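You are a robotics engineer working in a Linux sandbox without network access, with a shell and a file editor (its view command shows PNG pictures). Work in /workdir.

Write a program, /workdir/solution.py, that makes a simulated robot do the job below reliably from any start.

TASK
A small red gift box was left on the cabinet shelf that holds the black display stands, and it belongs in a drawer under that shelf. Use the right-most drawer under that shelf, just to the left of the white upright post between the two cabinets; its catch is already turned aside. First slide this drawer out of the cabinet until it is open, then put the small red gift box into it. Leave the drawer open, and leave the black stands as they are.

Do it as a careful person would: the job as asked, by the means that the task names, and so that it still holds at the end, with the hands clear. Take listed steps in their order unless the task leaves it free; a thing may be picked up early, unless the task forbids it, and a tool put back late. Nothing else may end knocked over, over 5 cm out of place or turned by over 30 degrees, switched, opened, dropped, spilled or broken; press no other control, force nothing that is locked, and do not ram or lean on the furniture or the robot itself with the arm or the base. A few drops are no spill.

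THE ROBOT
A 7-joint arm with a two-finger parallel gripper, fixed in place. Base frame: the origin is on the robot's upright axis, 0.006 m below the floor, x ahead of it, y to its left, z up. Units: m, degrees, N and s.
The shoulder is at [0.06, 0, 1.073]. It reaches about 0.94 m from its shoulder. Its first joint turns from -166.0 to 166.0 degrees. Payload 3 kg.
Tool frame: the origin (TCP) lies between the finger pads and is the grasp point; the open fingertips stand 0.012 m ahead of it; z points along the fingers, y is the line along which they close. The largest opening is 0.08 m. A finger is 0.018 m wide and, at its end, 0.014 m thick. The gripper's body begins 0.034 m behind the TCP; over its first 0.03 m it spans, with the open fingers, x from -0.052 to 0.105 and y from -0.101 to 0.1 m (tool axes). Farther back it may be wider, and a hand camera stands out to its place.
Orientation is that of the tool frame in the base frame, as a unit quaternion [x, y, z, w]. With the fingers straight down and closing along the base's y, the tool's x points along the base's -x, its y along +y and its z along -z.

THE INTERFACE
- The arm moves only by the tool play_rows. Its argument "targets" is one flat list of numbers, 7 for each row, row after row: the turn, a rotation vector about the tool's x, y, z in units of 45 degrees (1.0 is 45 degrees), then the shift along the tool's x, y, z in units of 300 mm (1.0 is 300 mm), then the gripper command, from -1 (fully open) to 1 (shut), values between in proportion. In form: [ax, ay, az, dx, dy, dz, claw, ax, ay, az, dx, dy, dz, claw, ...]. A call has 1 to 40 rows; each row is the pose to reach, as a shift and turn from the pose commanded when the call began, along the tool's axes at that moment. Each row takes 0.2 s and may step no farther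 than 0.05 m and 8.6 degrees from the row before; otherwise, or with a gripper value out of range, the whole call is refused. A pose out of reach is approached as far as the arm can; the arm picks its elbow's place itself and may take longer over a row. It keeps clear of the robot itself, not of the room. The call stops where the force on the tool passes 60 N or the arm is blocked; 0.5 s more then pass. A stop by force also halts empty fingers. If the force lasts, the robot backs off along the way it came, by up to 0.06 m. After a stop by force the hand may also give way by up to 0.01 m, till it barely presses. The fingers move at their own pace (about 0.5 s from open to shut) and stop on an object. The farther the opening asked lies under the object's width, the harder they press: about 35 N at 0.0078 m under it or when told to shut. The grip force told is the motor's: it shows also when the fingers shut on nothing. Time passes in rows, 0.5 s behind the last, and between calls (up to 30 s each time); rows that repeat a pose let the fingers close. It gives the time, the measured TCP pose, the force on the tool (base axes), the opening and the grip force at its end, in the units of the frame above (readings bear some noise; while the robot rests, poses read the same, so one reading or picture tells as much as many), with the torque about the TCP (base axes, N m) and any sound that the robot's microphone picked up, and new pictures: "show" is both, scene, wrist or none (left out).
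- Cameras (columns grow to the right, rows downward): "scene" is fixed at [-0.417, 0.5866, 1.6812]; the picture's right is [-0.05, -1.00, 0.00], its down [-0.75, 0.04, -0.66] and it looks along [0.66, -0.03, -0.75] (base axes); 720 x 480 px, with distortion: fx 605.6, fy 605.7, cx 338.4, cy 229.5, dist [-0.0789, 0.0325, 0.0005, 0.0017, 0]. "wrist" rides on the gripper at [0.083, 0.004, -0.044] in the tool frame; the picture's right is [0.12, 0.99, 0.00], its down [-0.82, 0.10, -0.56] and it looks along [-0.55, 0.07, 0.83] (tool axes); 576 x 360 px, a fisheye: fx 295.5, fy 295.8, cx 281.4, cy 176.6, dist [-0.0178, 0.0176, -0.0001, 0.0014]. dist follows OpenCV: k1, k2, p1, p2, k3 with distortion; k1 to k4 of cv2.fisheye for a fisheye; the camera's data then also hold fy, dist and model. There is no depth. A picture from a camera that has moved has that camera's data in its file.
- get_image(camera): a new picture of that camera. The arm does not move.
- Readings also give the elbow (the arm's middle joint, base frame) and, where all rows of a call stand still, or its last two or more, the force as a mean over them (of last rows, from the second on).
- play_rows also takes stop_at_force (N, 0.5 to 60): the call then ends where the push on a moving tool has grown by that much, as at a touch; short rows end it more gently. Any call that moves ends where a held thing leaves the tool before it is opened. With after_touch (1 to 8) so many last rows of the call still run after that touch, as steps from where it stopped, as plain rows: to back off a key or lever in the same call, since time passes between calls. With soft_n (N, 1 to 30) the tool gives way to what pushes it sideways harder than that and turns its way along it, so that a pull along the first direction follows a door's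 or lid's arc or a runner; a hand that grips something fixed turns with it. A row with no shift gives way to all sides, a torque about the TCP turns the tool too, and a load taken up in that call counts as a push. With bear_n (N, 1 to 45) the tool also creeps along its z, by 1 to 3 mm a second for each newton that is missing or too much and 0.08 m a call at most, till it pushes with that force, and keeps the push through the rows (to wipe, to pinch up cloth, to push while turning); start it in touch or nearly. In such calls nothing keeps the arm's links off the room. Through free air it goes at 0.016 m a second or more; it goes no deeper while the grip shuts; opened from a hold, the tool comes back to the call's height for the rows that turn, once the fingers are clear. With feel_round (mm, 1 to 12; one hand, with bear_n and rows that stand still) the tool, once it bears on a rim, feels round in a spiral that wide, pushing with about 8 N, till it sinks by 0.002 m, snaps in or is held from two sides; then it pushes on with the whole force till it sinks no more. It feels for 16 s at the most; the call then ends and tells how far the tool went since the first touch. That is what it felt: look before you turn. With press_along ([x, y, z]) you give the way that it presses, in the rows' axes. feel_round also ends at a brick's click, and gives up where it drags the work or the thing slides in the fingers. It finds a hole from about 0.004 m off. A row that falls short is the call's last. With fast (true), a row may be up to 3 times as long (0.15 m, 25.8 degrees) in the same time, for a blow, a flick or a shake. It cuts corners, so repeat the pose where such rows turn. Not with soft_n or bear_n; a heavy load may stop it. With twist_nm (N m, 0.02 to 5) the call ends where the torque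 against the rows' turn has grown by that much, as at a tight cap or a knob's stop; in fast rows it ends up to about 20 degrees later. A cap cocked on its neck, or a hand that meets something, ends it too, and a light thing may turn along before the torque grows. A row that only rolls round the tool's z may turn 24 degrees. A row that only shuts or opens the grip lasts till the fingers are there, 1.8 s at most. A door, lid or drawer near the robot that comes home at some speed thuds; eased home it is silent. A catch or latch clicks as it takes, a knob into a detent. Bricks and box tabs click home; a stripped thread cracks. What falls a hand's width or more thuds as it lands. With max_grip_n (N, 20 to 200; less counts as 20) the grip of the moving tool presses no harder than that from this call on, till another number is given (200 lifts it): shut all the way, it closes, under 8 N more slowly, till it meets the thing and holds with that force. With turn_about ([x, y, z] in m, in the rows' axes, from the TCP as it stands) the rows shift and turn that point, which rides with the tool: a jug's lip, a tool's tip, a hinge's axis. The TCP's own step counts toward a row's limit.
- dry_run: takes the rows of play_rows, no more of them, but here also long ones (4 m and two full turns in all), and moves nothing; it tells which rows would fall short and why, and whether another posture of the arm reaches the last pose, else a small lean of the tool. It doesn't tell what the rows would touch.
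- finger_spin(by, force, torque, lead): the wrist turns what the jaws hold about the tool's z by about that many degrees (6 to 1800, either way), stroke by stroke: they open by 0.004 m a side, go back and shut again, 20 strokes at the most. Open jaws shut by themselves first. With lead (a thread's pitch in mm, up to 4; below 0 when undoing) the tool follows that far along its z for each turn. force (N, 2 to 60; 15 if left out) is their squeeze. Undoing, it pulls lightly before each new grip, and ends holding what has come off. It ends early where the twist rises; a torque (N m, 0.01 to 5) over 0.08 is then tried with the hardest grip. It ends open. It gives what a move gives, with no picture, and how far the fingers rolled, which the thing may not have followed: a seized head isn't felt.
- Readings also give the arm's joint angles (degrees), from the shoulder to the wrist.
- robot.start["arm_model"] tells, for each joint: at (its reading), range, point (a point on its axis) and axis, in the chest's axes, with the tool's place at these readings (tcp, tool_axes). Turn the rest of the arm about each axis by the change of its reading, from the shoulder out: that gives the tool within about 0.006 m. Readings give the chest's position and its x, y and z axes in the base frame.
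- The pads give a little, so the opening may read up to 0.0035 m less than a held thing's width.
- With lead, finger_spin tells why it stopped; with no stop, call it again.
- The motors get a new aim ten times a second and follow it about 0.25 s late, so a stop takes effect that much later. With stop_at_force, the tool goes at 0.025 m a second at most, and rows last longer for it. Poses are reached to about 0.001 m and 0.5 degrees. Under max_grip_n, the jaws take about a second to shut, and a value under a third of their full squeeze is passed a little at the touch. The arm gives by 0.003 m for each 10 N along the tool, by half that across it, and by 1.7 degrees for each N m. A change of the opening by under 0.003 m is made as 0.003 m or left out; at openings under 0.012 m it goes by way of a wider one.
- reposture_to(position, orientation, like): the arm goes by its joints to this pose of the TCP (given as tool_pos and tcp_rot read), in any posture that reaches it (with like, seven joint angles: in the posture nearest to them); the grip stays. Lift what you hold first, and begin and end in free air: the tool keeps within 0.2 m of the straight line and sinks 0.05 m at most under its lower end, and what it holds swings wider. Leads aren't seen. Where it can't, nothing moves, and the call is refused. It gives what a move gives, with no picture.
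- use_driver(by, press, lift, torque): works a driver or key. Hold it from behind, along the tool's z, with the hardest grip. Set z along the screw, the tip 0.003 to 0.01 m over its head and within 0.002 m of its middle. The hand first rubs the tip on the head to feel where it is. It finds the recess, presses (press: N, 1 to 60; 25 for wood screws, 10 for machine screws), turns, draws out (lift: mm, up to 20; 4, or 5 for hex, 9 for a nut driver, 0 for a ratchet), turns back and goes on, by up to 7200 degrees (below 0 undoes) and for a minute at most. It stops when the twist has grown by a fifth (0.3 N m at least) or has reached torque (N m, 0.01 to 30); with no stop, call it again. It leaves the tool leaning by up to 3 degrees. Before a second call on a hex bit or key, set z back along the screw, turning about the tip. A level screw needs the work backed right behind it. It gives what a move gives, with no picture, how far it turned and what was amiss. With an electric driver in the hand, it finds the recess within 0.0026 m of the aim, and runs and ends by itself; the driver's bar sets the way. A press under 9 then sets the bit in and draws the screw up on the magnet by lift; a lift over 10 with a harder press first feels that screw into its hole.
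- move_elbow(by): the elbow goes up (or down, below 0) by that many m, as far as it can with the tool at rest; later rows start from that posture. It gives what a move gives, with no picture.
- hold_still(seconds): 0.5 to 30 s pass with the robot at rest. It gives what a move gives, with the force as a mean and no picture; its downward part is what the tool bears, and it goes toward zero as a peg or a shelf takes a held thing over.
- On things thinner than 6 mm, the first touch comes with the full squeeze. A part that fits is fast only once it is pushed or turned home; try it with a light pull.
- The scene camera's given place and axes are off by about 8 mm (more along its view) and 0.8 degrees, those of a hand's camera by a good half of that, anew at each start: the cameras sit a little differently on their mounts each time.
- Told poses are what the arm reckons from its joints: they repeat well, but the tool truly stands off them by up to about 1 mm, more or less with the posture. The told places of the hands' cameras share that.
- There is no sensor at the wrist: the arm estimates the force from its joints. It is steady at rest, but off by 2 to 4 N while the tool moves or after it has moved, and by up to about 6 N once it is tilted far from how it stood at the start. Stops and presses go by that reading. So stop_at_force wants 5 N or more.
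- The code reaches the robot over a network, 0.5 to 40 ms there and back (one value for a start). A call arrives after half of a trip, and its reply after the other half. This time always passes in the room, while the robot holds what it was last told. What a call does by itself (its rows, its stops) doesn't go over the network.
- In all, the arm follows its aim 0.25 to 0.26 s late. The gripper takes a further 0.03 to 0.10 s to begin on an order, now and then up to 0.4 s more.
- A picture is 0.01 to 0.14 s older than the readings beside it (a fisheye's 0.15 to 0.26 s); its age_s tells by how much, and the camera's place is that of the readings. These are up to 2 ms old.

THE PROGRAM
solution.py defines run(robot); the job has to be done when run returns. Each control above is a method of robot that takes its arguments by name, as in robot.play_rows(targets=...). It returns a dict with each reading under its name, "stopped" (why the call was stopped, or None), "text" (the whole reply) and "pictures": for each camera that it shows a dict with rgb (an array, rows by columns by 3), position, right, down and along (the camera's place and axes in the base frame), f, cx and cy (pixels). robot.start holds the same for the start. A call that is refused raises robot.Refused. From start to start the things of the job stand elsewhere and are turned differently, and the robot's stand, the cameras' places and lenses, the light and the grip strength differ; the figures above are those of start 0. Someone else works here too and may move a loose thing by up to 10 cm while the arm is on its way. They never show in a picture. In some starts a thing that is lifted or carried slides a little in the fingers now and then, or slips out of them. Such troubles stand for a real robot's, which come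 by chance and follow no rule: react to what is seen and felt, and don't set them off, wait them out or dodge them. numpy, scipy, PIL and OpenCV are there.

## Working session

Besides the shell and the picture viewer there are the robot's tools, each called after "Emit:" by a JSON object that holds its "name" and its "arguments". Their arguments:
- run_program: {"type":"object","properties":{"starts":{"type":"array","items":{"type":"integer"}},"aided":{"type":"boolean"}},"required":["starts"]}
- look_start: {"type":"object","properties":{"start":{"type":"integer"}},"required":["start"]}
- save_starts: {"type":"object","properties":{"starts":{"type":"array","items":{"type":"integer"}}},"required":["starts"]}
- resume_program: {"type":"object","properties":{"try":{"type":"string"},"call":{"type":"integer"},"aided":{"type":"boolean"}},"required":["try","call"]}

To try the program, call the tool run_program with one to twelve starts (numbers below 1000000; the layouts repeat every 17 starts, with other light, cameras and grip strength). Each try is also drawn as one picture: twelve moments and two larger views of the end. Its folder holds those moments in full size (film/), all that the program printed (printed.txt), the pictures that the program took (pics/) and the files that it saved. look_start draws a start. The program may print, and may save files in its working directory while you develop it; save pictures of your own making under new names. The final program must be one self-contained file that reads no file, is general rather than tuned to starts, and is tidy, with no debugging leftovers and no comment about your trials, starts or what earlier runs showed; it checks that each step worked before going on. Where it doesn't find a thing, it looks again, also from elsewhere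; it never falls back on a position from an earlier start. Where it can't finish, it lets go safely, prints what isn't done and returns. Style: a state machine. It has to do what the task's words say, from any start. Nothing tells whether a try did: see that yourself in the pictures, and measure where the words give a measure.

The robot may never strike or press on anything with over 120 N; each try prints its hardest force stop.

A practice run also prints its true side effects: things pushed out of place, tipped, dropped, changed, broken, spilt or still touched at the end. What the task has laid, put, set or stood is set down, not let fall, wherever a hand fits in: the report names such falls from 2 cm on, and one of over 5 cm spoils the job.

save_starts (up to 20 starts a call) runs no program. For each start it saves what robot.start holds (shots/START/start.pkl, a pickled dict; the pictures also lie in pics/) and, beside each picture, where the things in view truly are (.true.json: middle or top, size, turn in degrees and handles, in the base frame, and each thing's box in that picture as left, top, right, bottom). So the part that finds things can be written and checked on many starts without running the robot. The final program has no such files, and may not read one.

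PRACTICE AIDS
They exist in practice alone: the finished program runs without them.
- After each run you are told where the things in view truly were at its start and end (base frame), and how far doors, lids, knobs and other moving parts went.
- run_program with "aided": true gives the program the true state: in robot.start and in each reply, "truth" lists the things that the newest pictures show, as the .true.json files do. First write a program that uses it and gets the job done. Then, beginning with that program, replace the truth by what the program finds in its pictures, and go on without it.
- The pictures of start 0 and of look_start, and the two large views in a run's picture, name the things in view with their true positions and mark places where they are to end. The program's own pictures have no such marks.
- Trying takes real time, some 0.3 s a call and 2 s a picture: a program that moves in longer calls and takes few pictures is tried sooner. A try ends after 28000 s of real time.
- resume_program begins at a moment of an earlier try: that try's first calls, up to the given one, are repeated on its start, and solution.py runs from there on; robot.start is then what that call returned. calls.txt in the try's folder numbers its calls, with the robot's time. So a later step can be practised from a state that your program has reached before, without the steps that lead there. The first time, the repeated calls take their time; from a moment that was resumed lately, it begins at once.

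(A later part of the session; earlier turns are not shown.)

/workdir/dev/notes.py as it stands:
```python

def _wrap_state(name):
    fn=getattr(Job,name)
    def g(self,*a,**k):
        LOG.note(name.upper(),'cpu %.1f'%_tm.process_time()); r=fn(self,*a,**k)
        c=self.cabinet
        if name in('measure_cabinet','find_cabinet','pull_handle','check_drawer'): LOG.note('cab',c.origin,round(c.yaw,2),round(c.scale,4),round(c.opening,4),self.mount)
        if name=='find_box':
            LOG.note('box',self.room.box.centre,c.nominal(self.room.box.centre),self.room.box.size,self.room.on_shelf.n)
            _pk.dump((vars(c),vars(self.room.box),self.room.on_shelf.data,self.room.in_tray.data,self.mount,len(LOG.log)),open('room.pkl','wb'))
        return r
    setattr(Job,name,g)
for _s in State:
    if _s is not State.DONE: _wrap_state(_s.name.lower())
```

Emit:
{"name": "run_program", "arguments": {"starts": [83,90,129,130,131]}}

```text
start 83: the program ran to its end; ended at 159 s after 96 calls; force stops 0; side effects: none; picture: runs/019_start83/film.png
truly, at the start (base frame, m): short cabinet fourth drawer middle [0.477, 0.641, 0.921], slid to 0.0 (shut 0.0, open 0.261); gift box middle [0.364, 0.642, 1.111], turned 26.0 degrees
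truly, at the end (base frame, m): short cabinet fourth drawer middle [0.281, 0.47, 0.921], slid to 0.2602 (shut 0.0, open 0.261); gift box middle [0.333, 0.435, 0.937], turned -15.0 degrees; short cabinet fourth drawer top [0.3, 0.487, 0.885], turned -49.0 degrees; short cabinet fourth drawer catch middle [0.402, 0.519, 1.038], turned to 90.0 degrees (shut 0.0, open 90.0); leather purse middle [0.294, 0.556, 0.928], turned -47.0 degrees; leather purse middle [0.211, 0.484, 0.893], turned -49.0 degrees; leather purse middle [0.29, 0.555, 0.911], turned -47.0 degrees; display stand middle [0.477, 0.608, 1.101], turned -50.0 degrees; leather purse middle [0.293, 0.554, 0.893], turned -48.0 degrees; display stand middle [0.353, 0.756, 1.101], turned -50.0 degrees; plate easel middle [0.489, 0.655, 1.446], turned -59.0 degrees; short cabinet third drawer catch middle [0.172, 0.784, 0.995], turned to -0.0 degrees (shut 0.0, open 90.0); brass wall plate middle [0.484, 0.653, 1.496], turned -59.0 degrees; bag of wadding middle [0.614, 0.407, 1.094]; display stand middle [0.552, 0.675, 1.101], turned -47.0 degrees
truly, parts that move: short cabinet fourth drawer slides from 0 (shut) to 261 (open) mm: 0 at the start, 0 to 261.1 on the way, 260.2 at the end; short cabinet third drawer catch turns from 0 (shut) to 90 (open) degrees: -0 at the start, -0 to -0 on the way, -0 at the end; short cabinet fourth drawer catch turns from 0 (shut) to 90 (open) degrees: 90 at the start, 90 to 90 on the way, 90 at the end; short cabinet third drawer slides from 0 (shut) to 261 (open) mm: 0 at the start, 0 to 0 on the way, 0 at the end; long cabinet first drawer catch turns from 0 (shut) to 90 (open) degrees: -0 at the start, -0 to -0 on the way, -0 at the end; long cabinet first drawer slides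 from 0 (shut) to 261 (open) mm: 0 at the start, 0 to 0 on the way, 0 at the end; short cabinet second glass door slides from 0 (shut) to 522 (open) mm: 446 at the start, 446 to 446 on the way, 446 at the end
CARRY: a move was stopped: stopped in row 4: the held thing left the tool; the commanded pose is now the measured one
Done: the drawer is 100% open and the box is in it.

start 90: the program ran to its end; ended at 140 s after 86 calls; force stops 0; side effects: none; picture: runs/019_start90/film.png
truly, at the start (base frame, m): short cabinet fourth drawer middle [0.336, 0.699, 0.925], slid to 0.0 (shut 0.0, open 0.259); gift box middle [0.196, 0.675, 1.117], turned -83.0 degrees; short cabinet third drawer catch middle [0.015, 0.793, 0.999], turned to -0.0 degrees (shut 0.0, open 90.0); display stand middle [0.122, 0.856, 1.106], turned -38.0 degrees
truly, at the end (base frame, m): short cabinet fourth drawer middle [0.169, 0.501, 0.925], slid to 0.2594 (shut 0.0, open 0.259); gift box middle [0.233, 0.483, 0.941], turned -94.0 degrees; short cabinet fourth drawer top [0.185, 0.521, 0.889], turned -40.0 degrees; short cabinet fourth drawer catch middle [0.281, 0.568, 1.042], turned to 90.0 degrees (shut 0.0, open 90.0); leather purse middle [0.168, 0.587, 0.932], turned -38.0 degrees; leather purse middle [0.098, 0.504, 0.898], turned -40.0 degrees; hand bell middle [0.363, 0.627, 1.143], turned -67.0 degrees; leather purse middle [0.165, 0.586, 0.915], turned -39.0 degrees; display stand middle [0.262, 0.734, 1.106], turned -41.0 degrees; leather purse middle [0.168, 0.585, 0.898], turned -39.0 degrees; plate easel middle [0.345, 0.715, 1.446], turned -50.0 degrees; short cabinet third drawer catch middle [0.015, 0.793, 0.999], turned to -0.0 degrees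 (shut 0.0, open 90.0); display stand middle [0.122, 0.856, 1.106], turned -38.0 degrees; display stand middle [0.325, 0.804, 1.106], turned -40.0 degrees; bag of wadding middle [0.506, 0.49, 1.097]; brass wall plate middle [0.341, 0.712, 1.496], turned -50.0 degrees
truly, parts that move: short cabinet fourth drawer slides from 0 (shut) to 259 (open) mm: 0 at the start, 0 to 259.5 on the way, 259.4 at the end; short cabinet third drawer catch turns from 0 (shut) to 90 (open) degrees: -0 at the start, -0 to -0 on the way, -0 at the end; short cabinet fourth drawer catch turns from 0 (shut) to 90 (open) degrees: 90 at the start, 90 to 90 on the way, 90 at the end; short cabinet third drawer slides from 0 (shut) to 259 (open) mm: 0 at the start, 0 to 0 on the way, 0 at the end; long cabinet first drawer catch turns from 0 (shut) to 90 (open) degrees: -0 at the start, -0 to -0 on the way, -0 at the end; long cabinet first drawer slides from 0 (shut) to 259 (open) mm: 0 at the start, 0 to 0 on the way, 0 at the end
Done: the drawer is 100% open and the box is in it.

start 129: the program ran to its end; ended at 111 s after 69 calls; force stops 0; side effects: none; picture: runs/019_start129/film.png
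truly, at the start (base frame, m): short cabinet fourth drawer middle [0.418, 0.783, 0.846], slid to 0.0 (shut 0.0, open 0.237); gift box middle [0.303, 0.769, 1.02], turned 171.0 degrees
truly, at the end (base frame, m): short cabinet fourth drawer middle [0.254, 0.612, 0.846], slid to 0.2366 (shut 0.0, open 0.237); gift box middle [0.308, 0.599, 0.86], turned 91.0 degrees; short cabinet fourth drawer top [0.27, 0.629, 0.813], turned -44.0 degrees; short cabinet fourth drawer catch middle [0.361, 0.666, 0.952], turned to 90.0 degrees (shut 0.0, open 90.0); leather purse middle [0.259, 0.691, 0.852], turned -42.0 degrees; leather purse middle [0.19, 0.618, 0.821], turned -44.0 degrees; leather purse middle [0.256, 0.689, 0.836], turned -42.0 degrees; display stand middle [0.42, 0.75, 1.008], turned -40.0 degrees; leather purse middle [0.258, 0.689, 0.821], turned -43.0 degrees; display stand middle [0.297, 0.876, 1.008], turned -45.0 degrees; plate easel middle [0.427, 0.797, 1.322], turned -54.0 degrees; short cabinet third drawer catch middle [0.13, 0.887, 0.913], turned to -0.0 degrees (shut 0.0, open 90.0); brass wall plate middle [0.423, 0.794, 1.367], turned -54.0 degrees; display stand middle [0.487, 0.814, 1.008], turned -45.0 degrees; bag of wadding middle [0.561, 0.583, 1.003]; display stand middle [0.356, 0.942, 1.008], turned -46.0 degrees
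truly, parts that move: short cabinet fourth drawer slides from 0 (shut) to 237 (open) mm: 0 at the start, 0 to 236.8 on the way, 236.6 at the end; short cabinet fourth drawer catch turns from 0 (shut) to 90 (open) degrees: 90 at the start, 90 to 90 on the way, 90 at the end; short cabinet third drawer catch turns from 0 (shut) to 90 (open) degrees: -0 at the start, -0 to -0 on the way, -0 at the end; short cabinet third drawer slides from 0 (shut) to 237 (open) mm: 0 at the start, 0 to 0 on the way, 0 at the end; long cabinet first drawer catch turns from 0 (shut) to 90 (open) degrees: -0 at the start, -0 to -0 on the way, -0 at the end; long cabinet first drawer slides from 0 (shut) to 237 (open) mm: 0 at the start, 0 to 0 on the way, 0 at the end
Done: the drawer is 100% open and the box is in it.

start 130: the program ran to its end; ended at 120 s after 70 calls; force stops 0; side effects: none; picture: runs/019_start130/film.png
truly, at the start (base frame, m): short cabinet fourth drawer middle [0.34, 0.733, 0.923], slid to 0.0 (shut 0.0, open 0.261); gift box middle [0.239, 0.687, 1.115], turned -161.0 degrees; plate easel middle [0.349, 0.75, 1.448], turned -48.0 degrees
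truly, at the end (base frame, m): short cabinet fourth drawer middle [0.18, 0.528, 0.923], slid to 0.2606 (shut 0.0, open 0.261); gift box middle [0.232, 0.511, 0.939], turned -172.0 degrees; short cabinet fourth drawer top [0.196, 0.549, 0.887], turned -38.0 degrees; short cabinet fourth drawer catch middle [0.29, 0.599, 1.04], turned to 90.0 degrees (shut 0.0, open 90.0); leather purse middle [0.176, 0.615, 0.93], turned -36.0 degrees; leather purse middle [0.108, 0.528, 0.895], turned -38.0 degrees; leather purse middle [0.173, 0.613, 0.913], turned -36.0 degrees; display stand middle [0.342, 0.705, 1.106], turned -39.0 degrees; display stand middle [0.191, 0.819, 1.106], turned -32.0 degrees; leather purse middle [0.176, 0.613, 0.895], turned -37.0 degrees; plate easel middle [0.349, 0.75, 1.448], turned -48.0 degrees; short cabinet third drawer catch middle [0.014, 0.816, 0.997], turned to -0.0 degrees (shut 0.0, open 90.0); display stand middle [0.402, 0.777, 1.106], turned -38.0 degrees; brass wall plate middle [0.345, 0.746, 1.498], turned -48.0 degrees
truly, parts that move: short cabinet fourth drawer slides from 0 (shut) to 261 (open) mm: 0 at the start, 0 to 261 on the way, 260.6 at the end; short cabinet fourth drawer catch turns from 0 (shut) to 90 (open) degrees: 90 at the start, 90 to 90 on the way, 90 at the end; short cabinet third drawer catch turns from 0 (shut) to 90 (open) degrees: -0 at the start, -0 to -0 on the way, -0 at the end; short cabinet third drawer slides from 0 (shut) to 261 (open) mm: 0 at the start, 0 to 0 on the way, 0 at the end; long cabinet first drawer catch turns from 0 (shut) to 90 (open) degrees: -0 at the start, -0 to -0 on the way, -0 at the end; long cabinet first drawer slides from 0 (shut) to 261 (open) mm: 0 at the start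, 0 to 0 on the way, 0 at the end
Done: the drawer is 100% open and the box is in it.

start 131: the program ran to its end; ended at 112 s after 72 calls; force stops 0; side effects: none; picture: runs/019_start131/film.png
truly, at the start (base frame, m): short cabinet fourth drawer middle [0.586, 0.545, 0.841], slid to 0.0 (shut 0.0, open 0.237); gift box middle [0.429, 0.604, 1.014], turned -46.0 degrees; plate easel middle [0.596, 0.558, 1.318], turned -57.0 degrees; brass wall plate middle [0.592, 0.556, 1.364], turned -57.0 degrees; short cabinet fourth drawer catch middle [0.522, 0.432, 0.948], turned to 90.0 degrees (shut 0.0, open 90.0); short cabinet third drawer catch middle [0.305, 0.665, 0.909], turned to -0.0 degrees (shut 0.0, open 90.0)
truly, at the end (base frame, m): short cabinet fourth drawer middle [0.413, 0.384, 0.841], slid to 0.2363 (shut 0.0, open 0.237); gift box middle [0.458, 0.362, 0.856], turned -97.0 degrees; short cabinet fourth drawer top [0.431, 0.4, 0.808], turned -47.0 degrees; short cabinet fourth drawer catch middle [0.522, 0.432, 0.948], turned to 90.0 degrees (shut 0.0, open 90.0); leather purse middle [0.423, 0.462, 0.848], turned -45.0 degrees; leather purse middle [0.349, 0.394, 0.816], turned -47.0 degrees; leather purse middle [0.419, 0.461, 0.832], turned -45.0 degrees; leather purse middle [0.422, 0.46, 0.816], turned -46.0 degrees; display stand middle [0.582, 0.555, 1.005], turned -48.0 degrees; plate easel middle [0.596, 0.558, 1.318], turned -57.0 degrees; short cabinet third drawer catch middle [0.305, 0.665, 0.909], turned to -0.0 degrees (shut 0.0, open 90.0); display stand middle [0.464, 0.686, 1.005], turned -48.0 degrees; bag of wadding middle [0.718, 0.337, 0.999]; brass wall plate middle [0.592, 0.556,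 1.364], turned -57.0 degrees; display stand middle [0.646, 0.616, 1.005], turned -50.0 degrees; display stand middle [0.529, 0.744, 1.005], turned -51.0 degrees
truly, parts that move: short cabinet fourth drawer slides from 0 (shut) to 237 (open) mm: 0 at the start, 0 to 237.3 on the way, 236.3 at the end; short cabinet fourth drawer catch turns from 0 (shut) to 90 (open) degrees: 90 at the start, 90 to 90 on the way, 90 at the end; short cabinet third drawer catch turns from 0 (shut) to 90 (open) degrees: -0 at the start, -0 to -0 on the way, -0 at the end; short cabinet third drawer slides from 0 (shut) to 237 (open) mm: 0 at the start, 0 to 0 on the way, 0 at the end; long cabinet first drawer catch turns from 0 (shut) to 90 (open) degrees: -0 at the start, -0 to -0 on the way, -0 at the end; long cabinet first drawer slides from 0 (shut) to 237 (open) mm: 0 at the start, 0 to 0 on the way, 0 at the end
Done: the drawer is 100% open and the box is in it.
```

```bash
cd /workdir && ls . src dev && wc -l src/*.py && cat dev/build.sh && cat src/80_job.py
```

```text
.:
dev
pics
runs
shots
solution.py
src
start0

dev:
a.txt
aided.py
b.txt
base.py
build.sh
calib.pkl
calib.py
cam.py
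dr.py
dr2.py
e1.py
e2.py
fits.pkl
hand.py
lib.py
logger.py
m0.png
m1.png
m2.png
mast.py
mont.py
notes.py
ortho.py
pa0.txt
pa1.txt
plan_all.py
plan_test.py
prep.py
pull.py
stats.py
sumry.py
t.py
t_45.py
t_back.py
t_box.py
t_clear.py
t_coarse.py
t_dev.py
t_fine.py
t_glass.py
t_held.py
t_lie.py
t_mast.py
t_mast2.py
t_mast3.py
t_moved.py
t_new.py
t_parts.py
t_room.py
t_route.py
t_rp.py
t_slide.py
t_slide2.py
t_slide3.py
t_slide4.py
t_slide5.py
t_start.py
t_stay.py
t_stereo.py
t_tray.py
w.png
w0.png
w1.png
wm.py
x_skew.py
x_topple.py

src:
00_head.py
10_camera.py
20_cabinet.py
30_box.py
40_kin.py
50_plan.py
60_arm.py
70_see_cabinet.py
72_see_box.py
73_see_hold.py
74_see_clutter.py
80_job.py
   64 src/00_head.py
  133 src/10_camera.py
   69 src/20_cabinet.py
   33 src/30_box.py
  108 src/40_kin.py
  356 src/50_plan.py
   94 src/60_arm.py
  150 src/70_see_cabinet.py
   68 src/72_see_box.py
   79 src/73_see_hold.py
   65 src/74_see_clutter.py
  365 src/80_job.py
 1584 total
#!/bin/sh
cd /workdir
if [ "$1" = clean ]; then cat src/*.py > solution.py; else cat src/*.py $1 dev/logger.py dev/notes.py > solution.py; fi
python3 -c "import ast;ast.parse(open('solution.py').read())"
# ------------------------------------------------------------------------------ the job

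FULLY_OPEN = 0.96 * TRAVEL
OPEN_ENOUGH = 0.8 * TRAVEL

# From the roomiest to the tightest: the space to keep out of besides what the pictures
# show, the opening of the jaws, and whether cramped grips will do.
WAYS_TO_GRIP = ((STANDS, OPEN, False), ((), OPEN, True), ((), 0.068, True), ((), 0.06, True))


class State(Enum):
    FIND_CABINET = auto()
    MEASURE_CABINET = auto()
    PULL_HANDLE = auto()
    DRAW_BY_FRONT = auto()
    CHECK_DRAWER = auto()
    FIND_BOX = auto()
    GRIP_BOX = auto()
    CARRY = auto()
    CHECK_HOLD = auto()
    PUT_BACK = auto()
    SET_DOWN = auto()
    CHECK_RESULT = auto()
    GIVE_UP = auto()
    DONE = auto()


# Where to go on when a state fails with an empty hand.
AFTER_FAILURE = {
    State.FIND_CABINET: State.FIND_CABINET, State.MEASURE_CABINET: State.FIND_CABINET,
    State.PULL_HANDLE: State.CHECK_DRAWER, State.DRAW_BY_FRONT: State.CHECK_DRAWER,
    State.CHECK_DRAWER: State.CHECK_DRAWER, State.FIND_BOX: State.CHECK_RESULT,
    State.GRIP_BOX: State.FIND_BOX, State.CARRY: State.FIND_BOX,
    State.CHECK_HOLD: State.FIND_BOX, State.PUT_BACK: State.FIND_BOX,
    State.SET_DOWN: State.CHECK_RESULT, State.CHECK_RESULT: State.FIND_BOX}
MAX_VISITS = 8


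class Job:
    """The state machine. Each state is the method of its name and returns the next state."""

    def __init__(self, robot):
        self.failures = (StepFailed, robot.Refused)
        self.room = Room()
        self.planner = Planner(ArmModel(robot.start), self.room)
        self.arm = Arm(robot, self.planner)
        self.pictures = [View.of(robot.start, camera) for camera in ("scene", "wrist")]
        self.camera_pos = (self.pictures[1].position - self.arm.pos) @ self.arm.rot
        self.camera_axes = self.pictures[1].axes @ self.arm.rot
        self.mount = np.zeros(6)
        self.state, self.visits = State.FIND_CABINET, Counter()
        self.hitches_with_box = 0
        self.hold = self.way = self.way_out = self.tray_before = None

    @property
    def cabinet(self):
        return self.room.cabinet

    def run(self):
        while self.state is not State.DONE:
            self.visits[self.state] += 1
            if self.visits[self.state] > MAX_VISITS:
                self.state = State.GIVE_UP
            try:
                self.state = getattr(self, self.state.name.lower())()
            except self.failures as failure:
                print(f"{self.state.name}: {failure}")
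                self.state = self.recover()

    def recover(self):
        if self.holds_box():
            self.hitches_with_box += 1
            return State.CHECK_HOLD if self.hitches_with_box % 2 else State.PUT_BACK
        try:
            self.let_go()
            self.arm.ease_off()
        except self.failures as failure:
            print(f"Drawing back: {failure}")
        return AFTER_FAILURE[self.state]

    # ---- states

    def find_cabinet(self):
        attempt = self.visits[self.state] - 1
        if attempt:
            if not self.cabinet or attempt > 1:
                self.look_around(attempt)
            self.pictures = [self.arm.picture("scene"), self.arm.picture()]
        fit = search_cabinet(self.pictures)
        if fit.agreement < 0.6 or fit.merit < 70:
            raise StepFailed("the cabinet is not in the pictures")
        self.room.cabinet, self.room.doubt = fit.thing, 0.015
        return State.MEASURE_CABINET

    def measure_cabinet(self):
        if self.look((-0.30, 0.05, 0.32), (0.03, 0.05, 0.08)).newest_agreement < 0.75:
            raise StepFailed("this is not the drawer beside the post")
        self.look_at_front()
        self.room.doubt = 0.0
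        self.cabinet.opening = drawer_opening(self.cabinet, self.newest(3))
        return State.PULL_HANDLE if self.cabinet.opening < FULLY_OPEN else State.CHECK_DRAWER

    def pull_handle(self):
        arm = self.arm
        planned_for = self.cabinet.origin
        _, (handle, rot), (end, _), (clear, _) = self.begin(handle_pulls(self.room))
        self.add_picture()
        handle, end, clear = np.array([handle, end, clear]) + self.cabinet.origin - planned_for
        arm.grip(HANDLE_GAP)
        self.way_out = clear - end
        arm.free_line(handle - 0.025 * rot[:, 2], rot)
        arm.free_line(handle, rot, 0.02, stop_at_force=10)
        arm.grip(0, max_grip_n=200, soft_n=12)
        arm.rest()
        if abs(arm.gap - HANDLE_THICKNESS * self.cabinet.scale) > 0.005:
            raise StepFailed("the fingers did not shut on the handle")
        self.draw_out(np.linalg.norm(end - handle), soft_n=12)
        self.let_go()
        return State.CHECK_DRAWER

    def draw_by_front(self):
        arm = self.arm
        _, (behind, rot), *_ = self.begin(front_pulls(self.room))
        arm.grip(0.02)
        self.way_out = 0.07 * UP
        arm.free_line(behind, rot, 0.025, stop_at_force=10)
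        arm.free_line(behind - 0.016 * self.cabinet.axes[:, 0], rot, 0.02)
        self.draw_out((TRAVEL - self.cabinet.opening) * self.cabinet.scale)
        arm.free_line(arm.pos + 0.009 * self.cabinet.axes[:, 0])
        self.let_go()
        return State.CHECK_DRAWER

    def check_drawer(self):
        views = self.look_at_front() if self.cabinet.opening < 0.08 else self.look_into_drawer()
        opening = self.cabinet.opening = drawer_opening(self.cabinet, views)
        if opening < (FULLY_OPEN if self.visits[self.state] < 4 else OPEN_ENOUGH):
            by_front = opening > 0.1 and self.visits[State.DRAW_BY_FRONT] < self.visits[State.PULL_HANDLE]
            return State.DRAW_BY_FRONT if by_front else State.PULL_HANDLE
        self.room.in_tray = cKDTree(things_in_tray(self.cabinet, views))
        if not self.visits[State.CARRY]:
            self.tray_before = replace(self.cabinet), views
        return State.FIND_BOX

    def find_box(self):
        self.room.box = None
        self.room.assumed = WHOLE_SHELF if self.room.on_shelf is None else BOX_HIGH
        (first, rot), (last, _) = self.aim((-0.21, 0.0, 0.33), (0.07, 0.0, 0.21), (0, 0.2, 0))
        views = []
        for pos in np.linspace(first, last, 6):
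            self.arm.free_line(pos, rot)
            views.append(self.picture())
        fits = search_box(self.cabinet, views, (0, -0.14, SHELF_Z), (0.26, 0.45, SHELF_Z + 0.11))
        if not fits:
            raise StepFailed("no red box is on the shelf")
        self.room.box = fits[0].thing
        self.room.on_shelf = cKDTree(things_on_shelf(self.cabinet, self.room.box, views))
        return State.GRIP_BOX

    def grip_box(self):
        arm = self.arm
        way, posture, gap = self.plan_grip()
        arm.travel(posture)
        arm.grip(gap)
        grip, rot = way[1]
        for short in (APPROACH / 2, 0.0):
            self.check_box_stays()
            self.way_out = (short - APPROACH) * rot[:, 2]
            arm.free_line(grip - short * rot[:, 2], rot, 0.025, stop_at_force=10)
        self.check_box_stays()
        arm.grip(0, max_grip_n=25)
        self.hold = Hold(self.room.box.seen_from(arm.pos, arm.rot),
                         self.picture().seen_from(arm.pos, arm.rot))
        if not self.holds_box():
            raise StepFailed("the fingers did not shut on the box")
        self.way = way[2:]
        return State.CARRY

    def carry(self):
        arm = self.arm
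        *corners, (spot, spot_rot) = self.way
        for pos, rot in corners + [(spot + 0.03 * UP, spot_rot)]:
            if arm.is_at(pos, rot, 0.003):
                continue
            if pos[2] < arm.pos[2] - 0.01:
                self.way_out = 0.08 * UP
            arm.free_line(pos, rot, 0.06)
            if self.box_has_slid():
                return State.CHECK_HOLD
        return State.SET_DOWN

    def check_hold(self):
        arm = self.arm
        self.box_has_slid()
        by_the_shelf = self.cabinet.nominal(arm.pos)[0] > -0.06
        if self.hold.shallow and by_the_shelf and self.visits[State.PUT_BACK] < 3:
            return State.PUT_BACK
        self.way = self.onward(ways_into_drawer(self.room, arm.pos, arm.rot, self.hold.box, 10))
        return State.CARRY

    def put_back(self):
        arm = self.arm
        *corners, spot = self.onward(ways_onto_shelf(self.room, arm.pos, arm.rot, self.hold.box))
        for pos, rot in corners:
            arm.free_line(pos, rot, 0.05)
            self.way_out = -APPROACH * rot[:, 2]
        self.lower_box(*spot)
        return State.FIND_BOX

    def set_down(self):
        self.way_out = 0.1 * UP
        self.lower_box(*self.way[-1])
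        return State.CHECK_RESULT

    def check_result(self):
        views = self.look_into_drawer()
        self.cabinet.opening = drawer_opening(self.cabinet, views)
        if self.cabinet.opening < OPEN_ENOUGH:
            return State.CHECK_DRAWER
        low = (FRONT_BACK_X - self.cabinet.opening, -TRAY_HALF, TRAY_FLOOR)
        high = (FRONT_X, TRAY_HALF, FRONT_TOP)
        if not any(map(self.is_new_in_tray, search_box(self.cabinet, views, low, high))):
            raise StepFailed("the box is not in the drawer")
        print(f"Done: the drawer is {self.cabinet.opening / TRAVEL:.0%} open and the box is in it.")
        return State.DONE

    def give_up(self):
        try:
            self.put_back() if self.holds_box() else self.let_go()
        except self.failures as failure:
            print(f"Letting go: {failure}")
        if not self.cabinet or self.cabinet.opening < OPEN_ENOUGH:
            print("Not done: the drawer is not open.")
        print("Not done: the gift box has not been seen in the drawer.")
        return State.DONE

    # ---- looking

    def picture(self):
        return self.arm.picture().remounted(self.mount)

    def newest(self, count):
        return [view.remounted(self.mount) for view in self.pictures[-count:]]

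    def add_picture(self):
        """Take a picture, and with it refine the cabinet and the camera's mounting."""
        self.pictures = self.pictures[:8] + self.pictures[8:][-3:] + [self.arm.picture()]
        fit = fit_cabinet(self.cabinet, self.pictures)
        self.room.cabinet, self.mount = fit.thing, fit.mounts["wrist"]
        return fit

    def aim(self, eye, target, sweep=(0, 0, 0)):
        """Bring the camera to a nominal place, or near it when the state is being repeated."""
        if self.visits[self.state] > 1:
            eye = eye + self.planner.random.uniform(-0.03, 0.03, 3)
        at = self.cabinet.at
        return self.begin(view_paths(self.room, at(eye), at(target), at(sweep) - at((0, 0, 0)),
                                     self.camera_pos, self.camera_axes))

    def look(self, eye, target):
        self.aim(eye, target)
        return self.add_picture()

    def look_at_front(self):
        self.look((-0.19, 0.17, 0.17), (0.03, 0.05, 0.06))
        self.look((-0.19, -0.10, 0.15), (0.03, 0.02, 0.06))
        return self.newest(2)

    def look_into_drawer(self):
        self.look((-0.18, -0.06, 0.33), (-0.08, -0.02, 0.02))
        self.look((-0.25, 0.07, 0.34), (-0.09, 0.0, 0.02))
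        return self.newest(2)

    def look_around(self, attempt):
        """Hold the hand close to the robot, with the camera looking out in another direction."""
        shoulder = self.planner.model.shoulder
        away = self.arm.pos - shoulder
        bearing = np.degrees(np.arctan2(away[1], away[0])) + 35 * (attempt - 1) * (-1) ** attempt
        pos = shoulder + grid((0.30, 0.34), (0,), (0.15, 0.22)) @ turn("z", bearing).T
        rot = np.tile(tool_axes(bearing, 90), (len(pos), 1, 1, 1))
        self.begin((pos[:, None], rot, np.arange(len(pos), dtype=float)))

    def check_box_stays(self):
        fit = fit_box(self.room.box, [self.picture()], 0.004, 0.03)
        if fit.agreement < 0.45 or np.linalg.norm(fit.thing.centre - self.room.box.centre) > 0.01:
            raise StepFailed("the box is no longer where it was")

    def is_new_in_tray(self, fit):
        """Tell the box from red things that lay in the drawer all along."""
        cabinet, views = self.tray_before
        shift = cabinet.in_drawer((0, 0, 0)) - self.cabinet.in_drawer((0, 0, 0))
        before = fit_box(fit.thing.moved(shift, np.eye(3)), views, 0.001, 0.01)
        return before.agreement < fit.agreement - 0.3

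    def holds_box(self):
        if self.hold and self.arm.squeeze < 5:
            self.arm.grip(0)
        return bool(self.hold) and self.arm.gap > 0.7 * BOX_SIZE[0]

    def box_has_slid(self):
        view, pos, rot = self.picture(), self.arm.pos, self.arm.rot
        if not self.holds_box():
            raise StepFailed("the box has left the fingers")
        hidden = self.cabinet.hides(self.hold.box.moved(pos, rot).at(CORNERS), view.position).any()
        slid = not hidden and self.hold.follow(view.seen_from(pos, rot), -UP @ rot)
        if slid:
            print("The box has slid in the fingers.")
        return slid

    # ---- handling

    def begin(self, paths):
        """Choose among candidate paths and travel to the start of the chosen one."""
        way, posture = self.planner.choose(*paths, self.arm.q)
        self.arm.travel(posture)
        return way

    def onward(self, paths):
        """The poses ahead on the best of the paths that start where the arm is."""
        return self.planner.choose(*paths, self.arm.q, seeds=1)[0][1:]

    def plan_grip(self):
        for assumed, gap, cramped in WAYS_TO_GRIP:
            self.room.assumed = assumed
            with suppress(StepFailed):
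                paths = pick_and_place(self.planner, self.arm.q, gap, cramped)
                return *self.planner.choose(*paths, self.arm.q), gap
        raise StepFailed("the hand has no room to take the box and set it down")

    def draw_out(self, distance, **options):
        """Pull the drawer outward, and ease it up to its stop if that is where it is going."""
        arm, cabinet = self.arm, self.cabinet
        start, out = arm.pos, -cabinet.axes[:, 0]
        to_stop = cabinet.opening + distance / cabinet.scale > FULLY_OPEN
        try:
            arm.free_line(start + max(0, distance - 0.01 * to_stop) * out, speed=0.05, **options)
            if to_stop:
                arm.line(arm.pos + 0.018 * out, speed=0.01, stop_at_force=10)
                arm.line(arm.pos - 0.003 * out, speed=0.02)
        finally:
            cabinet.opening = min(TRAVEL, cabinet.opening + (arm.pos - start) @ out / cabinet.scale)

    def lower_box(self, pos, rot):
        """Lower the box till something bears it, then let go. An early touch is tried twice."""
        arm, touch = self.arm, np.inf
        for _ in range(4):
            arm.line(pos - 0.03 * UP, rot, 0.01, stop_at_force=6)
            if arm.pos[2] < pos[2] + 0.006 or abs(arm.pos[2] - touch) < 0.003:
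                break
            touch = arm.pos[2]
            arm.free_line(arm.pos + 0.006 * UP, rot, 0.02)
        self.room.box = self.hold.box.moved(arm.pos, arm.rot)
        self.let_go()

    def let_go(self):
        """Open the fingers a little, draw the hand back, then open them fully."""
        arm, way_out = self.arm, self.way_out
        self.hold = self.way_out = None
        if way_out is not None:
            arm.grip(min(OPEN, arm.gap + 0.022))
            arm.line(arm.pos + way_out, speed=0.06)
        arm.grip(OPEN)


def run(robot):
    Job(robot).run()
```

```bash
cd /workdir && cat src/00_head.py src/10_camera.py src/20_cabinet.py src/30_box.py src/40_kin.py
```

```text
"""Open the right-most drawer of the short cabinet and put the red gift box into it.

The cabinet frame has its origin in the handle of the shut drawer, x into the cabinet,
y to the left and z up. Cabinet measures are nominal: they are multiplied by the scale
that the cameras find. Lengths are in metres and angles in degrees unless noted.
"""
import itertools
from collections import Counter
from contextlib import suppress
from dataclasses import dataclass, replace
from enum import Enum, auto
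from functools import cached_property

import cv2
import numpy as np
from scipy.spatial import cKDTree
from scipy.spatial.transform import Rotation

UP = np.array([0.0, 0.0, 1.0])


class StepFailed(Exception):
    """A step did not work; the state machine decides how to go on."""


def unit(v):
    v = np.asarray(v, float)
    return v / np.maximum(np.linalg.norm(v, axis=-1, keepdims=True), 1e-12)


def turn(axes, *degrees):
    """Rotation matrix from Euler angles."""
    angles = degrees if len(degrees) > 1 else degrees[0]
    return Rotation.from_euler(axes, angles, degrees=True).as_matrix()


def tool_axes(yaw, pitch, roll=0.0):
    """Tool pointing along yaw and down by pitch; at roll 0 the camera is under the hand."""
    level = np.array([[0.0, 0.0, 1.0], [0.0, 1.0, 0.0], [-1.0, 0.0, 0.0]])
    return turn("ZY", yaw, pitch) @ level @ turn("z", roll)


def grid(*ranges):
    return np.array(list(itertools.product(*ranges)), float)


def columns(rows):
    return [np.array(column) for column in zip(*rows)]


def robust_step(misses, priors, x, width):
    """A Gauss-Newton step on x in which misses far beyond width count for little."""
    def residuals(x):
        return np.r_[misses(x) / (2 * width), priors(x)]

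    now, count = residuals(x), len(misses(x))
    jacobian = np.array([(residuals(x + 1e-4 * e) - now) / 1e-4 for e in np.eye(len(x))])
    step, weights = np.zeros(len(x)), np.ones(len(now))
    for leniency in (2, 1.5, 1, 0.7, 0.5, 0.5, 0.5):
        weights[:count] = 1 / (1 + ((now + step @ jacobian)[:count] / leniency) ** 2)
        step = -np.linalg.solve(jacobian * weights @ jacobian.T, jacobian @ (weights * now))
    return x + step


# ------------------------------------------------------------------------------ cameras

@dataclass
class View:
    """A picture with its camera. The rows of axes are right, down and along."""
    camera: str
    rgb: np.ndarray
    usable: np.ndarray
    position: np.ndarray
    axes: np.ndarray
    focal: np.ndarray
    middle: np.ndarray
    dist: np.ndarray
    fisheye: bool

    @classmethod
    def of(cls, reply, camera):
        picture = reply["pictures"][camera]
        rgb = np.ascontiguousarray(picture["rgb"], np.uint8)
        axes = Rotation.from_matrix([picture[k] for k in ("right", "down", "along")])
        view = cls(camera, rgb, np.ones(rgb.shape[:2], np.uint8),
                   np.array(picture["position"], float), axes.as_matrix(),
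                   np.array([picture["f"], picture.get("fy", picture["f"])]),
                   np.array([picture["cx"], picture["cy"]]),
                   np.array(picture.get("dist", np.zeros(5)), float),
                   picture.get("model") == "fisheye")
        if camera == "wrist":
            view._mask_hand(reply)
        return view

    def _mask_hand(self, reply):
        """Leave out the rim of the lens, the fingers and the gripper's body."""
        columns, rows = np.meshgrid(*map(np.arange, self.usable.shape[::-1]))
        self.usable[np.hypot(columns - self.middle[0], rows - self.middle[1]) > 1.03 * self.focal[0]] = 0
        rot = Rotation.from_quat(reply["tcp_rot"]).as_matrix()
        side = reply["finger_gap"] / 2
        parts = [np.vstack([grid((-0.014, 0.014), (side - 0.004, side + 0.019), (0.016,)),
                            grid((-0.016, 0.016), (side - 0.004, side + 0.036), (-0.036,))])]
        parts += [grid((-0.01, 0.026), (y, y + 0.035), (-0.05, -0.029)) for y in (0, 0.035, 0.07)]
        for part, mirror in itertools.product(parts, (1, -1)):
            outline = self.project(reply["tool_pos"] + (part * (1, mirror, 1)) @ rot.T)
            cv2.fillConvexPoly(self.usable, cv2.convexHull(outline.astype(np.int32)), 0)

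    def remounted(self, error):
        """The same picture with the camera shifted and turned (radians) in its own axes."""
        return replace(self, position=self.position + error[:3] @ self.axes,
                       axes=Rotation.from_rotvec(error[3:]).as_matrix().T @ self.axes)

    def seen_from(self, pos, rot):
        return replace(self, position=(self.position - pos) @ rot, axes=self.axes @ rot)

    def project(self, points):
        """Pixels of base-frame points; what the lens cannot see lands far outside."""
        x, y, z = np.moveaxis((points - self.position) @ self.axes.T, -1, 0)
        d = self.dist
        if self.fisheye:
            radius = np.hypot(x, y) + 1e-12
            angle = np.arctan2(radius, z)
            gain = angle * np.polyval([*d[::-1], 1], np.minimum(angle, 1.3) ** 2) / radius
            return np.stack([x * gain, y * gain], -1) * self.focal + self.middle
        x, y = x / np.maximum(z, 1e-4), y / np.maximum(z, 1e-4)
        r2 = x * x + y * y
        gain = np.polyval([d[4], d[1], d[0], 1], r2)
        flat = np.stack([x * gain + 2 * d[2] * x * y + d[3] * (r2 + 2 * x * x),
                         y * gain + 2 * d[3] * x * y + d[2] * (r2 + 2 * y * y)], -1)
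        return np.where(r2[..., None] < 1.2, flat, 9.0) * self.focal + self.middle

    @cached_property
    def smooth(self):
        return cv2.GaussianBlur(self.rgb.astype(np.float32), (0, 0), 1.3)

    @cached_property
    def light(self):
        """Brightness in the red channel, in which rust stains stay lighter than black trim."""
        return cv2.GaussianBlur(self.rgb[..., 0].astype(np.float32), (0, 0), 0.7)

    @cached_property
    def redness(self):
        """From 0 for grey to about 255 for pure red, nearly the same in light and shade."""
        rgb = cv2.GaussianBlur(self.rgb.astype(np.float32), (0, 0), 0.7)
        return 255 * np.maximum(rgb[..., 0] - rgb[..., 1:].max(2), 0) / (rgb[..., 0] + 30)

    def shows(self, pixels):
        return sample(self.usable, pixels, cv2.INTER_NEAREST) > 0

    def trace(self, image, points, along, across, reach):
        """Look across edges, up to reach away, for the place where the image's value drops."""
        pixels = self.project(points)
        tangent, onward = (unit(self.project(points + 1e-3 * unit(step)) - pixels)
                           for step in (along, across))
        normal = tangent[:, ::-1] * (1, -1)
        normal *= np.sign((onward * normal).sum(1, keepdims=True))
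        steps = np.arange(-24, 24.1, 0.5)
        probes = pixels[:, None] + steps[:, None] * normal[:, None]
        profile = np.mean([sample(image, probes + t * tangent[:, None]) for t in (-2, 0, 2)], 0)
        drop = (profile[:, :-4] - profile[:, 4:]) * self.shows(probes[:, 4:] + 3 * normal[:, None])
        steps = steps[2:-2]

        width = np.clip(reach * self.focal[0] / np.linalg.norm(points - self.position, axis=1), 2.5, 24)
        peak = (drop >= np.roll(drop, 1, 1)) & (drop >= np.roll(drop, -1, 1))
        merit = peak * drop * np.maximum(1 - (steps / width[:, None]) ** 2, 0)
        rows, k = np.arange(len(points)), merit[:, 1:-1].argmax(1) + 1
        before, top, after = (drop[rows, k + offset] for offset in (-1, 0, 1))
        between = np.clip((after - before) / np.maximum(2 * top - before - after, 1e-6), -1, 1) / 4
        in_sight = self.shows(pixels)
        found = in_sight & (merit[rows, k] > 0) & (top > 0.12 * (profile[rows, k + 2] + 25))
        spots = pixels + normal * (steps[k] + between)[:, None]
        return Trace(in_sight.sum(), found, normal[found], spots[found])


@dataclass
class Trace:
    """Where a picture shows the edge points of a model."""
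    in_sight: int
    found: np.ndarray
    normals: np.ndarray
    spots: np.ndarray

    def misses(self, pixels):
        return ((pixels[self.found] - self.spots) * self.normals).sum(1)

    def matches(self, pixels, tolerance):
        return int((np.abs(self.misses(pixels)) < tolerance).sum())


def sample(image, pixels, mode=cv2.INTER_LINEAR):
    """Image values at pixels (..., 2), zero outside the image."""
    flat = np.asarray(pixels, np.float32).reshape(-1, 2)
    padded = np.vstack([flat, np.zeros((1024 - len(flat) % 1024, 2), np.float32)])
    values = cv2.remap(image, padded.reshape(-1, 1024, 2), None, mode)
    return values.reshape(len(padded), -1)[:len(flat)].reshape(pixels.shape[:-1] + image.shape[2:])


# -------------------------------------------------------------------------- the cabinet

HANDLE_HEIGHT, HANDLE_THICKNESS = 0.90, 0.016
TRAVEL = 0.25
SHELF_Z, SHELF_STRIP_X = 0.115, 0.048
FRONT_X, FRONT_BACK_X, FRONT_HALF, FRONT_LOW, FRONT_TOP = 0.025, 0.040, 0.14, -0.062, 0.0755
TRAY_X, TRAY_BACK_X, TRAY_HALF, TRAY_FLOOR, TRAY_TOP = 0.050, 0.283, 0.116, -0.052, 0.045

# Parts of the shelf's space to keep out of: all of it, as high as a box whose place is
# unknown, or only where the low front and the high back prongs of the stands may be.
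WHOLE_SHELF = (((0.0, -3, SHELF_Z), (1, 3, 0.4)),)
BOX_HIGH = (((0.0, -3, SHELF_Z), (1, 3, 0.225)),)
STANDS = (((0.085, -3, 0), (1, 3, 0.175)), ((0.125, -3, 0), (1, 3, 0.208)))


@dataclass
class Cabinet:
    origin: np.ndarray
    yaw: float
    scale: float
    opening: float = 0.0

    @property
    def axes(self):
        return turn("z", self.yaw)

    def at(self, nominal):
        """Base-frame position of nominal cabinet coordinates."""
        return self.origin + self.scale * np.asarray(nominal, float) @ self.axes.T

    def in_drawer(self, nominal):
        """The same for coordinates that slide with the drawer."""
        return self.at(np.asarray(nominal, float) - (self.opening, 0, 0))

    def nominal(self, points):
        return (points - self.origin) @ self.axes / self.scale

    def hides(self, points, eye):
        """Which of the base-frame points the furniture hides from that eye."""
        sight_lines = points + np.linspace(0.03, 0.97, 50)[:, None, None] * (eye - points)
        return block_distance(self.nominal(sight_lines), self.blocks()).min(0) < 0

    def drawer_blocks(self):
        wall = TRAY_HALF + 0.01
        return np.array([
            [(FRONT_X, -FRONT_HALF, FRONT_LOW), (FRONT_BACK_X, FRONT_HALF, FRONT_TOP)],
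            [(FRONT_BACK_X, -wall, FRONT_LOW), (TRAY_X, wall, TRAY_TOP)],
            [(FRONT_BACK_X, -wall, FRONT_LOW), (TRAY_BACK_X, -TRAY_HALF, TRAY_TOP)],
            [(FRONT_BACK_X, TRAY_HALF, FRONT_LOW), (TRAY_BACK_X, wall, TRAY_TOP)],
            [(FRONT_BACK_X, -wall, FRONT_LOW), (TRAY_BACK_X, wall, TRAY_FLOOR)],
            [(-0.003, -0.035, -0.008), (FRONT_X, 0.035, 0.008)]]) - (self.opening, 0, 0)

    def blocks(self):
        """The furniture as (low corner, high corner) blocks in nominal coordinates."""
        return np.concatenate([self.drawer_blocks(), [
            [(FRONT_X, -3, -2), (1, 3, SHELF_Z)],           # body
            [(0.013, -3, FRONT_TOP), (0.04, 3, 0.12)],      # black rail
            [(-0.008, -0.07, 0.086), (0.02, -0.03, 0.106)],  # tab of the turned catch
            [(0.006, -0.07, 0.086), (0.02, 0.012, 0.106)],  # its arm
            [(-0.008, 0.25, -0.01), (0.03, 3, 0.106)],      # handles and catches to the left
            [(-0.008, -3, -0.01), (0.03, -0.3, 0.106)],     # and to the right
            [(0.018, -3, -2), (1, -0.139, 3)],              # post and long cabinet
            [(0.03, 0.286, 0), (1, 3, 3)],                  # glass doors
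            [(0.065, -3, 0.394), (1, 3, 3)],                # upper shelf and what it holds
            [(0.0, -3, 0.66), (1, 3, 3)],                   # top frame
            [(0.3, -3, -2), (1, 3, 3)],                     # back wall
            [(-3, -3, -2), (-1.1, 3, 0.25)]]])              # seats across the aisle


# ------------------------------------------------------------------------- the gift box

BOX_SIZE = np.array([0.04, 0.05, 0.10])
CORNERS = grid(*[(-0.5, 0.5)] * 3)
# Each edge by the axis it runs along and its place on the two axes that follow.
BOX_EDGES = list(itertools.product(range(3), (-0.5, 0.5), (-0.5, 0.5)))


@dataclass
class Box:
    centre: np.ndarray
    axes: np.ndarray
    size: np.ndarray

    def at(self, fractions):
        return self.centre + (fractions * self.size) @ self.axes.T

    def distance(self, points):
        block = np.array([[-self.size / 2, self.size / 2]])
        return block_distance((points - self.centre) @ self.axes, block)

    def moved(self, pos, rot):
        return Box(pos + rot @ self.centre, rot @ self.axes, self.size)

    def seen_from(self, pos, rot):
        return self.moved(-rot.T @ pos, rot.T)

    def upright(self):
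        """The box's axis that points most nearly up, and the height along it."""
        k = np.argmax(np.abs(self.axes[2]))
        return self.axes[:, k] * np.sign(self.axes[2, k]), self.size[k]


# --------------------------------------------------------------------------- kinematics

# Spheres (x, y, z, radius) that cover the hand without its fingers, in tool axes.
HAND_SPHERES = np.array(
    [(0, y, -0.053, 0.022) for y in np.linspace(-0.081, 0.081, 7)]
    + [(0, y, -0.082, 0.030) for y in (-0.074, -0.037, 0, 0.037, 0.074)]
    + [(0, -0.064, -0.120, 0.028), (0, 0.076, -0.108, 0.024), (0, 0, -0.130, 0.048)]
    + [(0.088, 0, -0.051, 0.022), (0.050, 0, -0.070, 0.012)]
    + [(-0.040, y, z, 0.015) for y in (-0.011, 0.011) for z in (-0.045, -0.068)])

# The robot's own stand, foot and camera mast as (low corner, high corner) in the base frame.
ROBOT_BLOCKS = np.array([
    [(-0.23, -0.16, 0.00), (0.18, 0.23, 0.745)],
    [(-0.10, -0.09, 0.70), (0.14, 0.09, 0.88)],
    [(-0.20, 0.14, 0.70), (-0.14, 0.20, 1.60)],
    [(-0.25, 0.08, 1.50), (-0.07, 0.29, 1.64)]])


def finger_spheres(gap):
    side = gap / 2
    return np.array([(0, sign * (side + out), z, r) for sign in (-1, 1) for out, z, r in
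                     ((0.007, 0.003, 0.010), (0.011, -0.012, 0.011), (0.016, -0.027, 0.012))])


def block_distance(points, blocks):
    """Signed distance from points (..., 3) to the nearest axis-aligned block."""
    coordinates = np.ascontiguousarray(np.moveaxis(points, -1, 0))
    nearest = np.inf
    for low, high in blocks:
        x, y, z = (np.maximum(a - c, c - b) for c, a, b in zip(coordinates, low, high))
        outside = np.sqrt(sum(np.maximum(beyond, 0) ** 2 for beyond in (x, y, z)))
        nearest = np.minimum(nearest, outside + np.minimum(np.maximum(np.maximum(x, y), z), 0))
    return nearest


class ArmModel:
    """Kinematics for many postures at once; joint angles are rows of radians."""

    def __init__(self, start):
        model = start["arm_model"]
        chest, origin = np.array(start["chest axes"]), np.array(start["chest position"])
        self.zero = np.radians(model["at"])
        self.low, self.high = np.radians(model["range"]).T
        self.points = origin + np.array(model["point"]) @ chest
        self.axes = unit(np.array(model["axis"]) @ chest)
        self.tcp = origin + np.array(model["tcp"]) @ chest
        self.tool = Rotation.from_matrix((np.array(model["tool_axes"]) @ chest).T).as_matrix()
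        self.shoulder = self.points[0]
        p, a = self.points, self.axes
        spheres = (
            [(0, p[0] - d * UP, 0.068) for d in (0.07, 0.14, 0.21)]
            + [(1, p[1] + d * a[1], 0.064) for d in (-0.07, 0.0, 0.07)]
            + [(1, p[1] + d * a[2], 0.064) for d in (0.09, 0.17, 0.25)]
            + [(3, p[3] + d * a[3], 0.060) for d in (-0.055, 0.055)]
            + [(4, p[4] - d * a[4], 0.060) for d in (0.30, 0.22)]
            + [(4, p[4] - d * a[4] + s * a[5], r) for d, s, r in
               ((0.16, 0.055, 0.045), (0.08, 0.09, 0.036), (0.0, 0.08, 0.052), (0.0, 0.0, 0.055))]
            + [(5, p[6] + d * a[6], 0.050) for d in (-0.085, -0.145)])
        self.links, self.centres, self.radii = columns(spheres)
        self.trunk = self.links <= 1
        self.wrist = np.linalg.norm(self.centres - p[4], axis=1) < 0.15

    def _chain(self, q):
        """Rotation and shift of each link against the model's posture."""
        rot, shift = np.tile(np.eye(3), (len(q), 1, 1)), np.zeros((len(q), 3))
        rots, shifts = [], []
        for angle, axis, point in zip((q - self.zero).T, self.axes, self.points):
            cross = np.cross(np.eye(3), axis)
            step = (np.eye(3) + np.sin(angle)[:, None, None] * cross
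                    + (1 - np.cos(angle))[:, None, None] * (cross @ cross))
            shift = shift + np.einsum("nij,nj->ni", rot, point - step @ point)
            rot = rot @ step
            rots.append(rot)
            shifts.append(shift)
        return np.stack(rots, 1), np.stack(shifts, 1)

    def body(self, q):
        """TCP positions, tool axes and the centres of the arm's spheres."""
        rots, shifts = self._chain(q)
        centres = np.einsum("nkij,kj->nki", rots[:, self.links], self.centres)
        return (rots[:, 6] @ self.tcp + shifts[:, 6], rots[:, 6] @ self.tool,
                centres + shifts[:, self.links])

    def joint_room(self, q):
        """Degrees left to the nearest joint limit."""
        return np.degrees(np.minimum(q - self.low, self.high - q).min(-1))

    def solve(self, pos, rot, seeds, rounds=30):
        """Damped least-squares inverse kinematics; also tells which postures arrived."""
        q = np.array(seeds, float)
        for _ in range(rounds):
            rots, shifts = self._chain(q)
            tcp = rots[:, 6] @ self.tcp + shifts[:, 6]
            twist = Rotation.from_matrix(rot @ (rots[:, 6] @ self.tool).transpose(0, 2, 1))
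            error = np.hstack([pos - tcp, 0.3 * twist.as_rotvec()])
            arrived = np.linalg.norm(error, axis=1) < 5e-4
            if arrived.all():
                break
            axes = np.einsum("nkij,kj->nki", rots, self.axes)
            points = np.einsum("nkij,kj->nki", rots, self.points) + shifts
            jac_t = np.concatenate([np.cross(axes, tcp[:, None] - points), 0.3 * axes], 2)
            normal = jac_t.transpose(0, 2, 1) @ jac_t + 2e-4 * np.eye(6)
            step = (jac_t @ np.linalg.solve(normal, error[..., None]))[..., 0]
            step /= np.maximum(1, np.abs(step).max(1, keepdims=True) / 0.4)
            q = np.clip(q + step, self.low, self.high)
        return q, arrived
```

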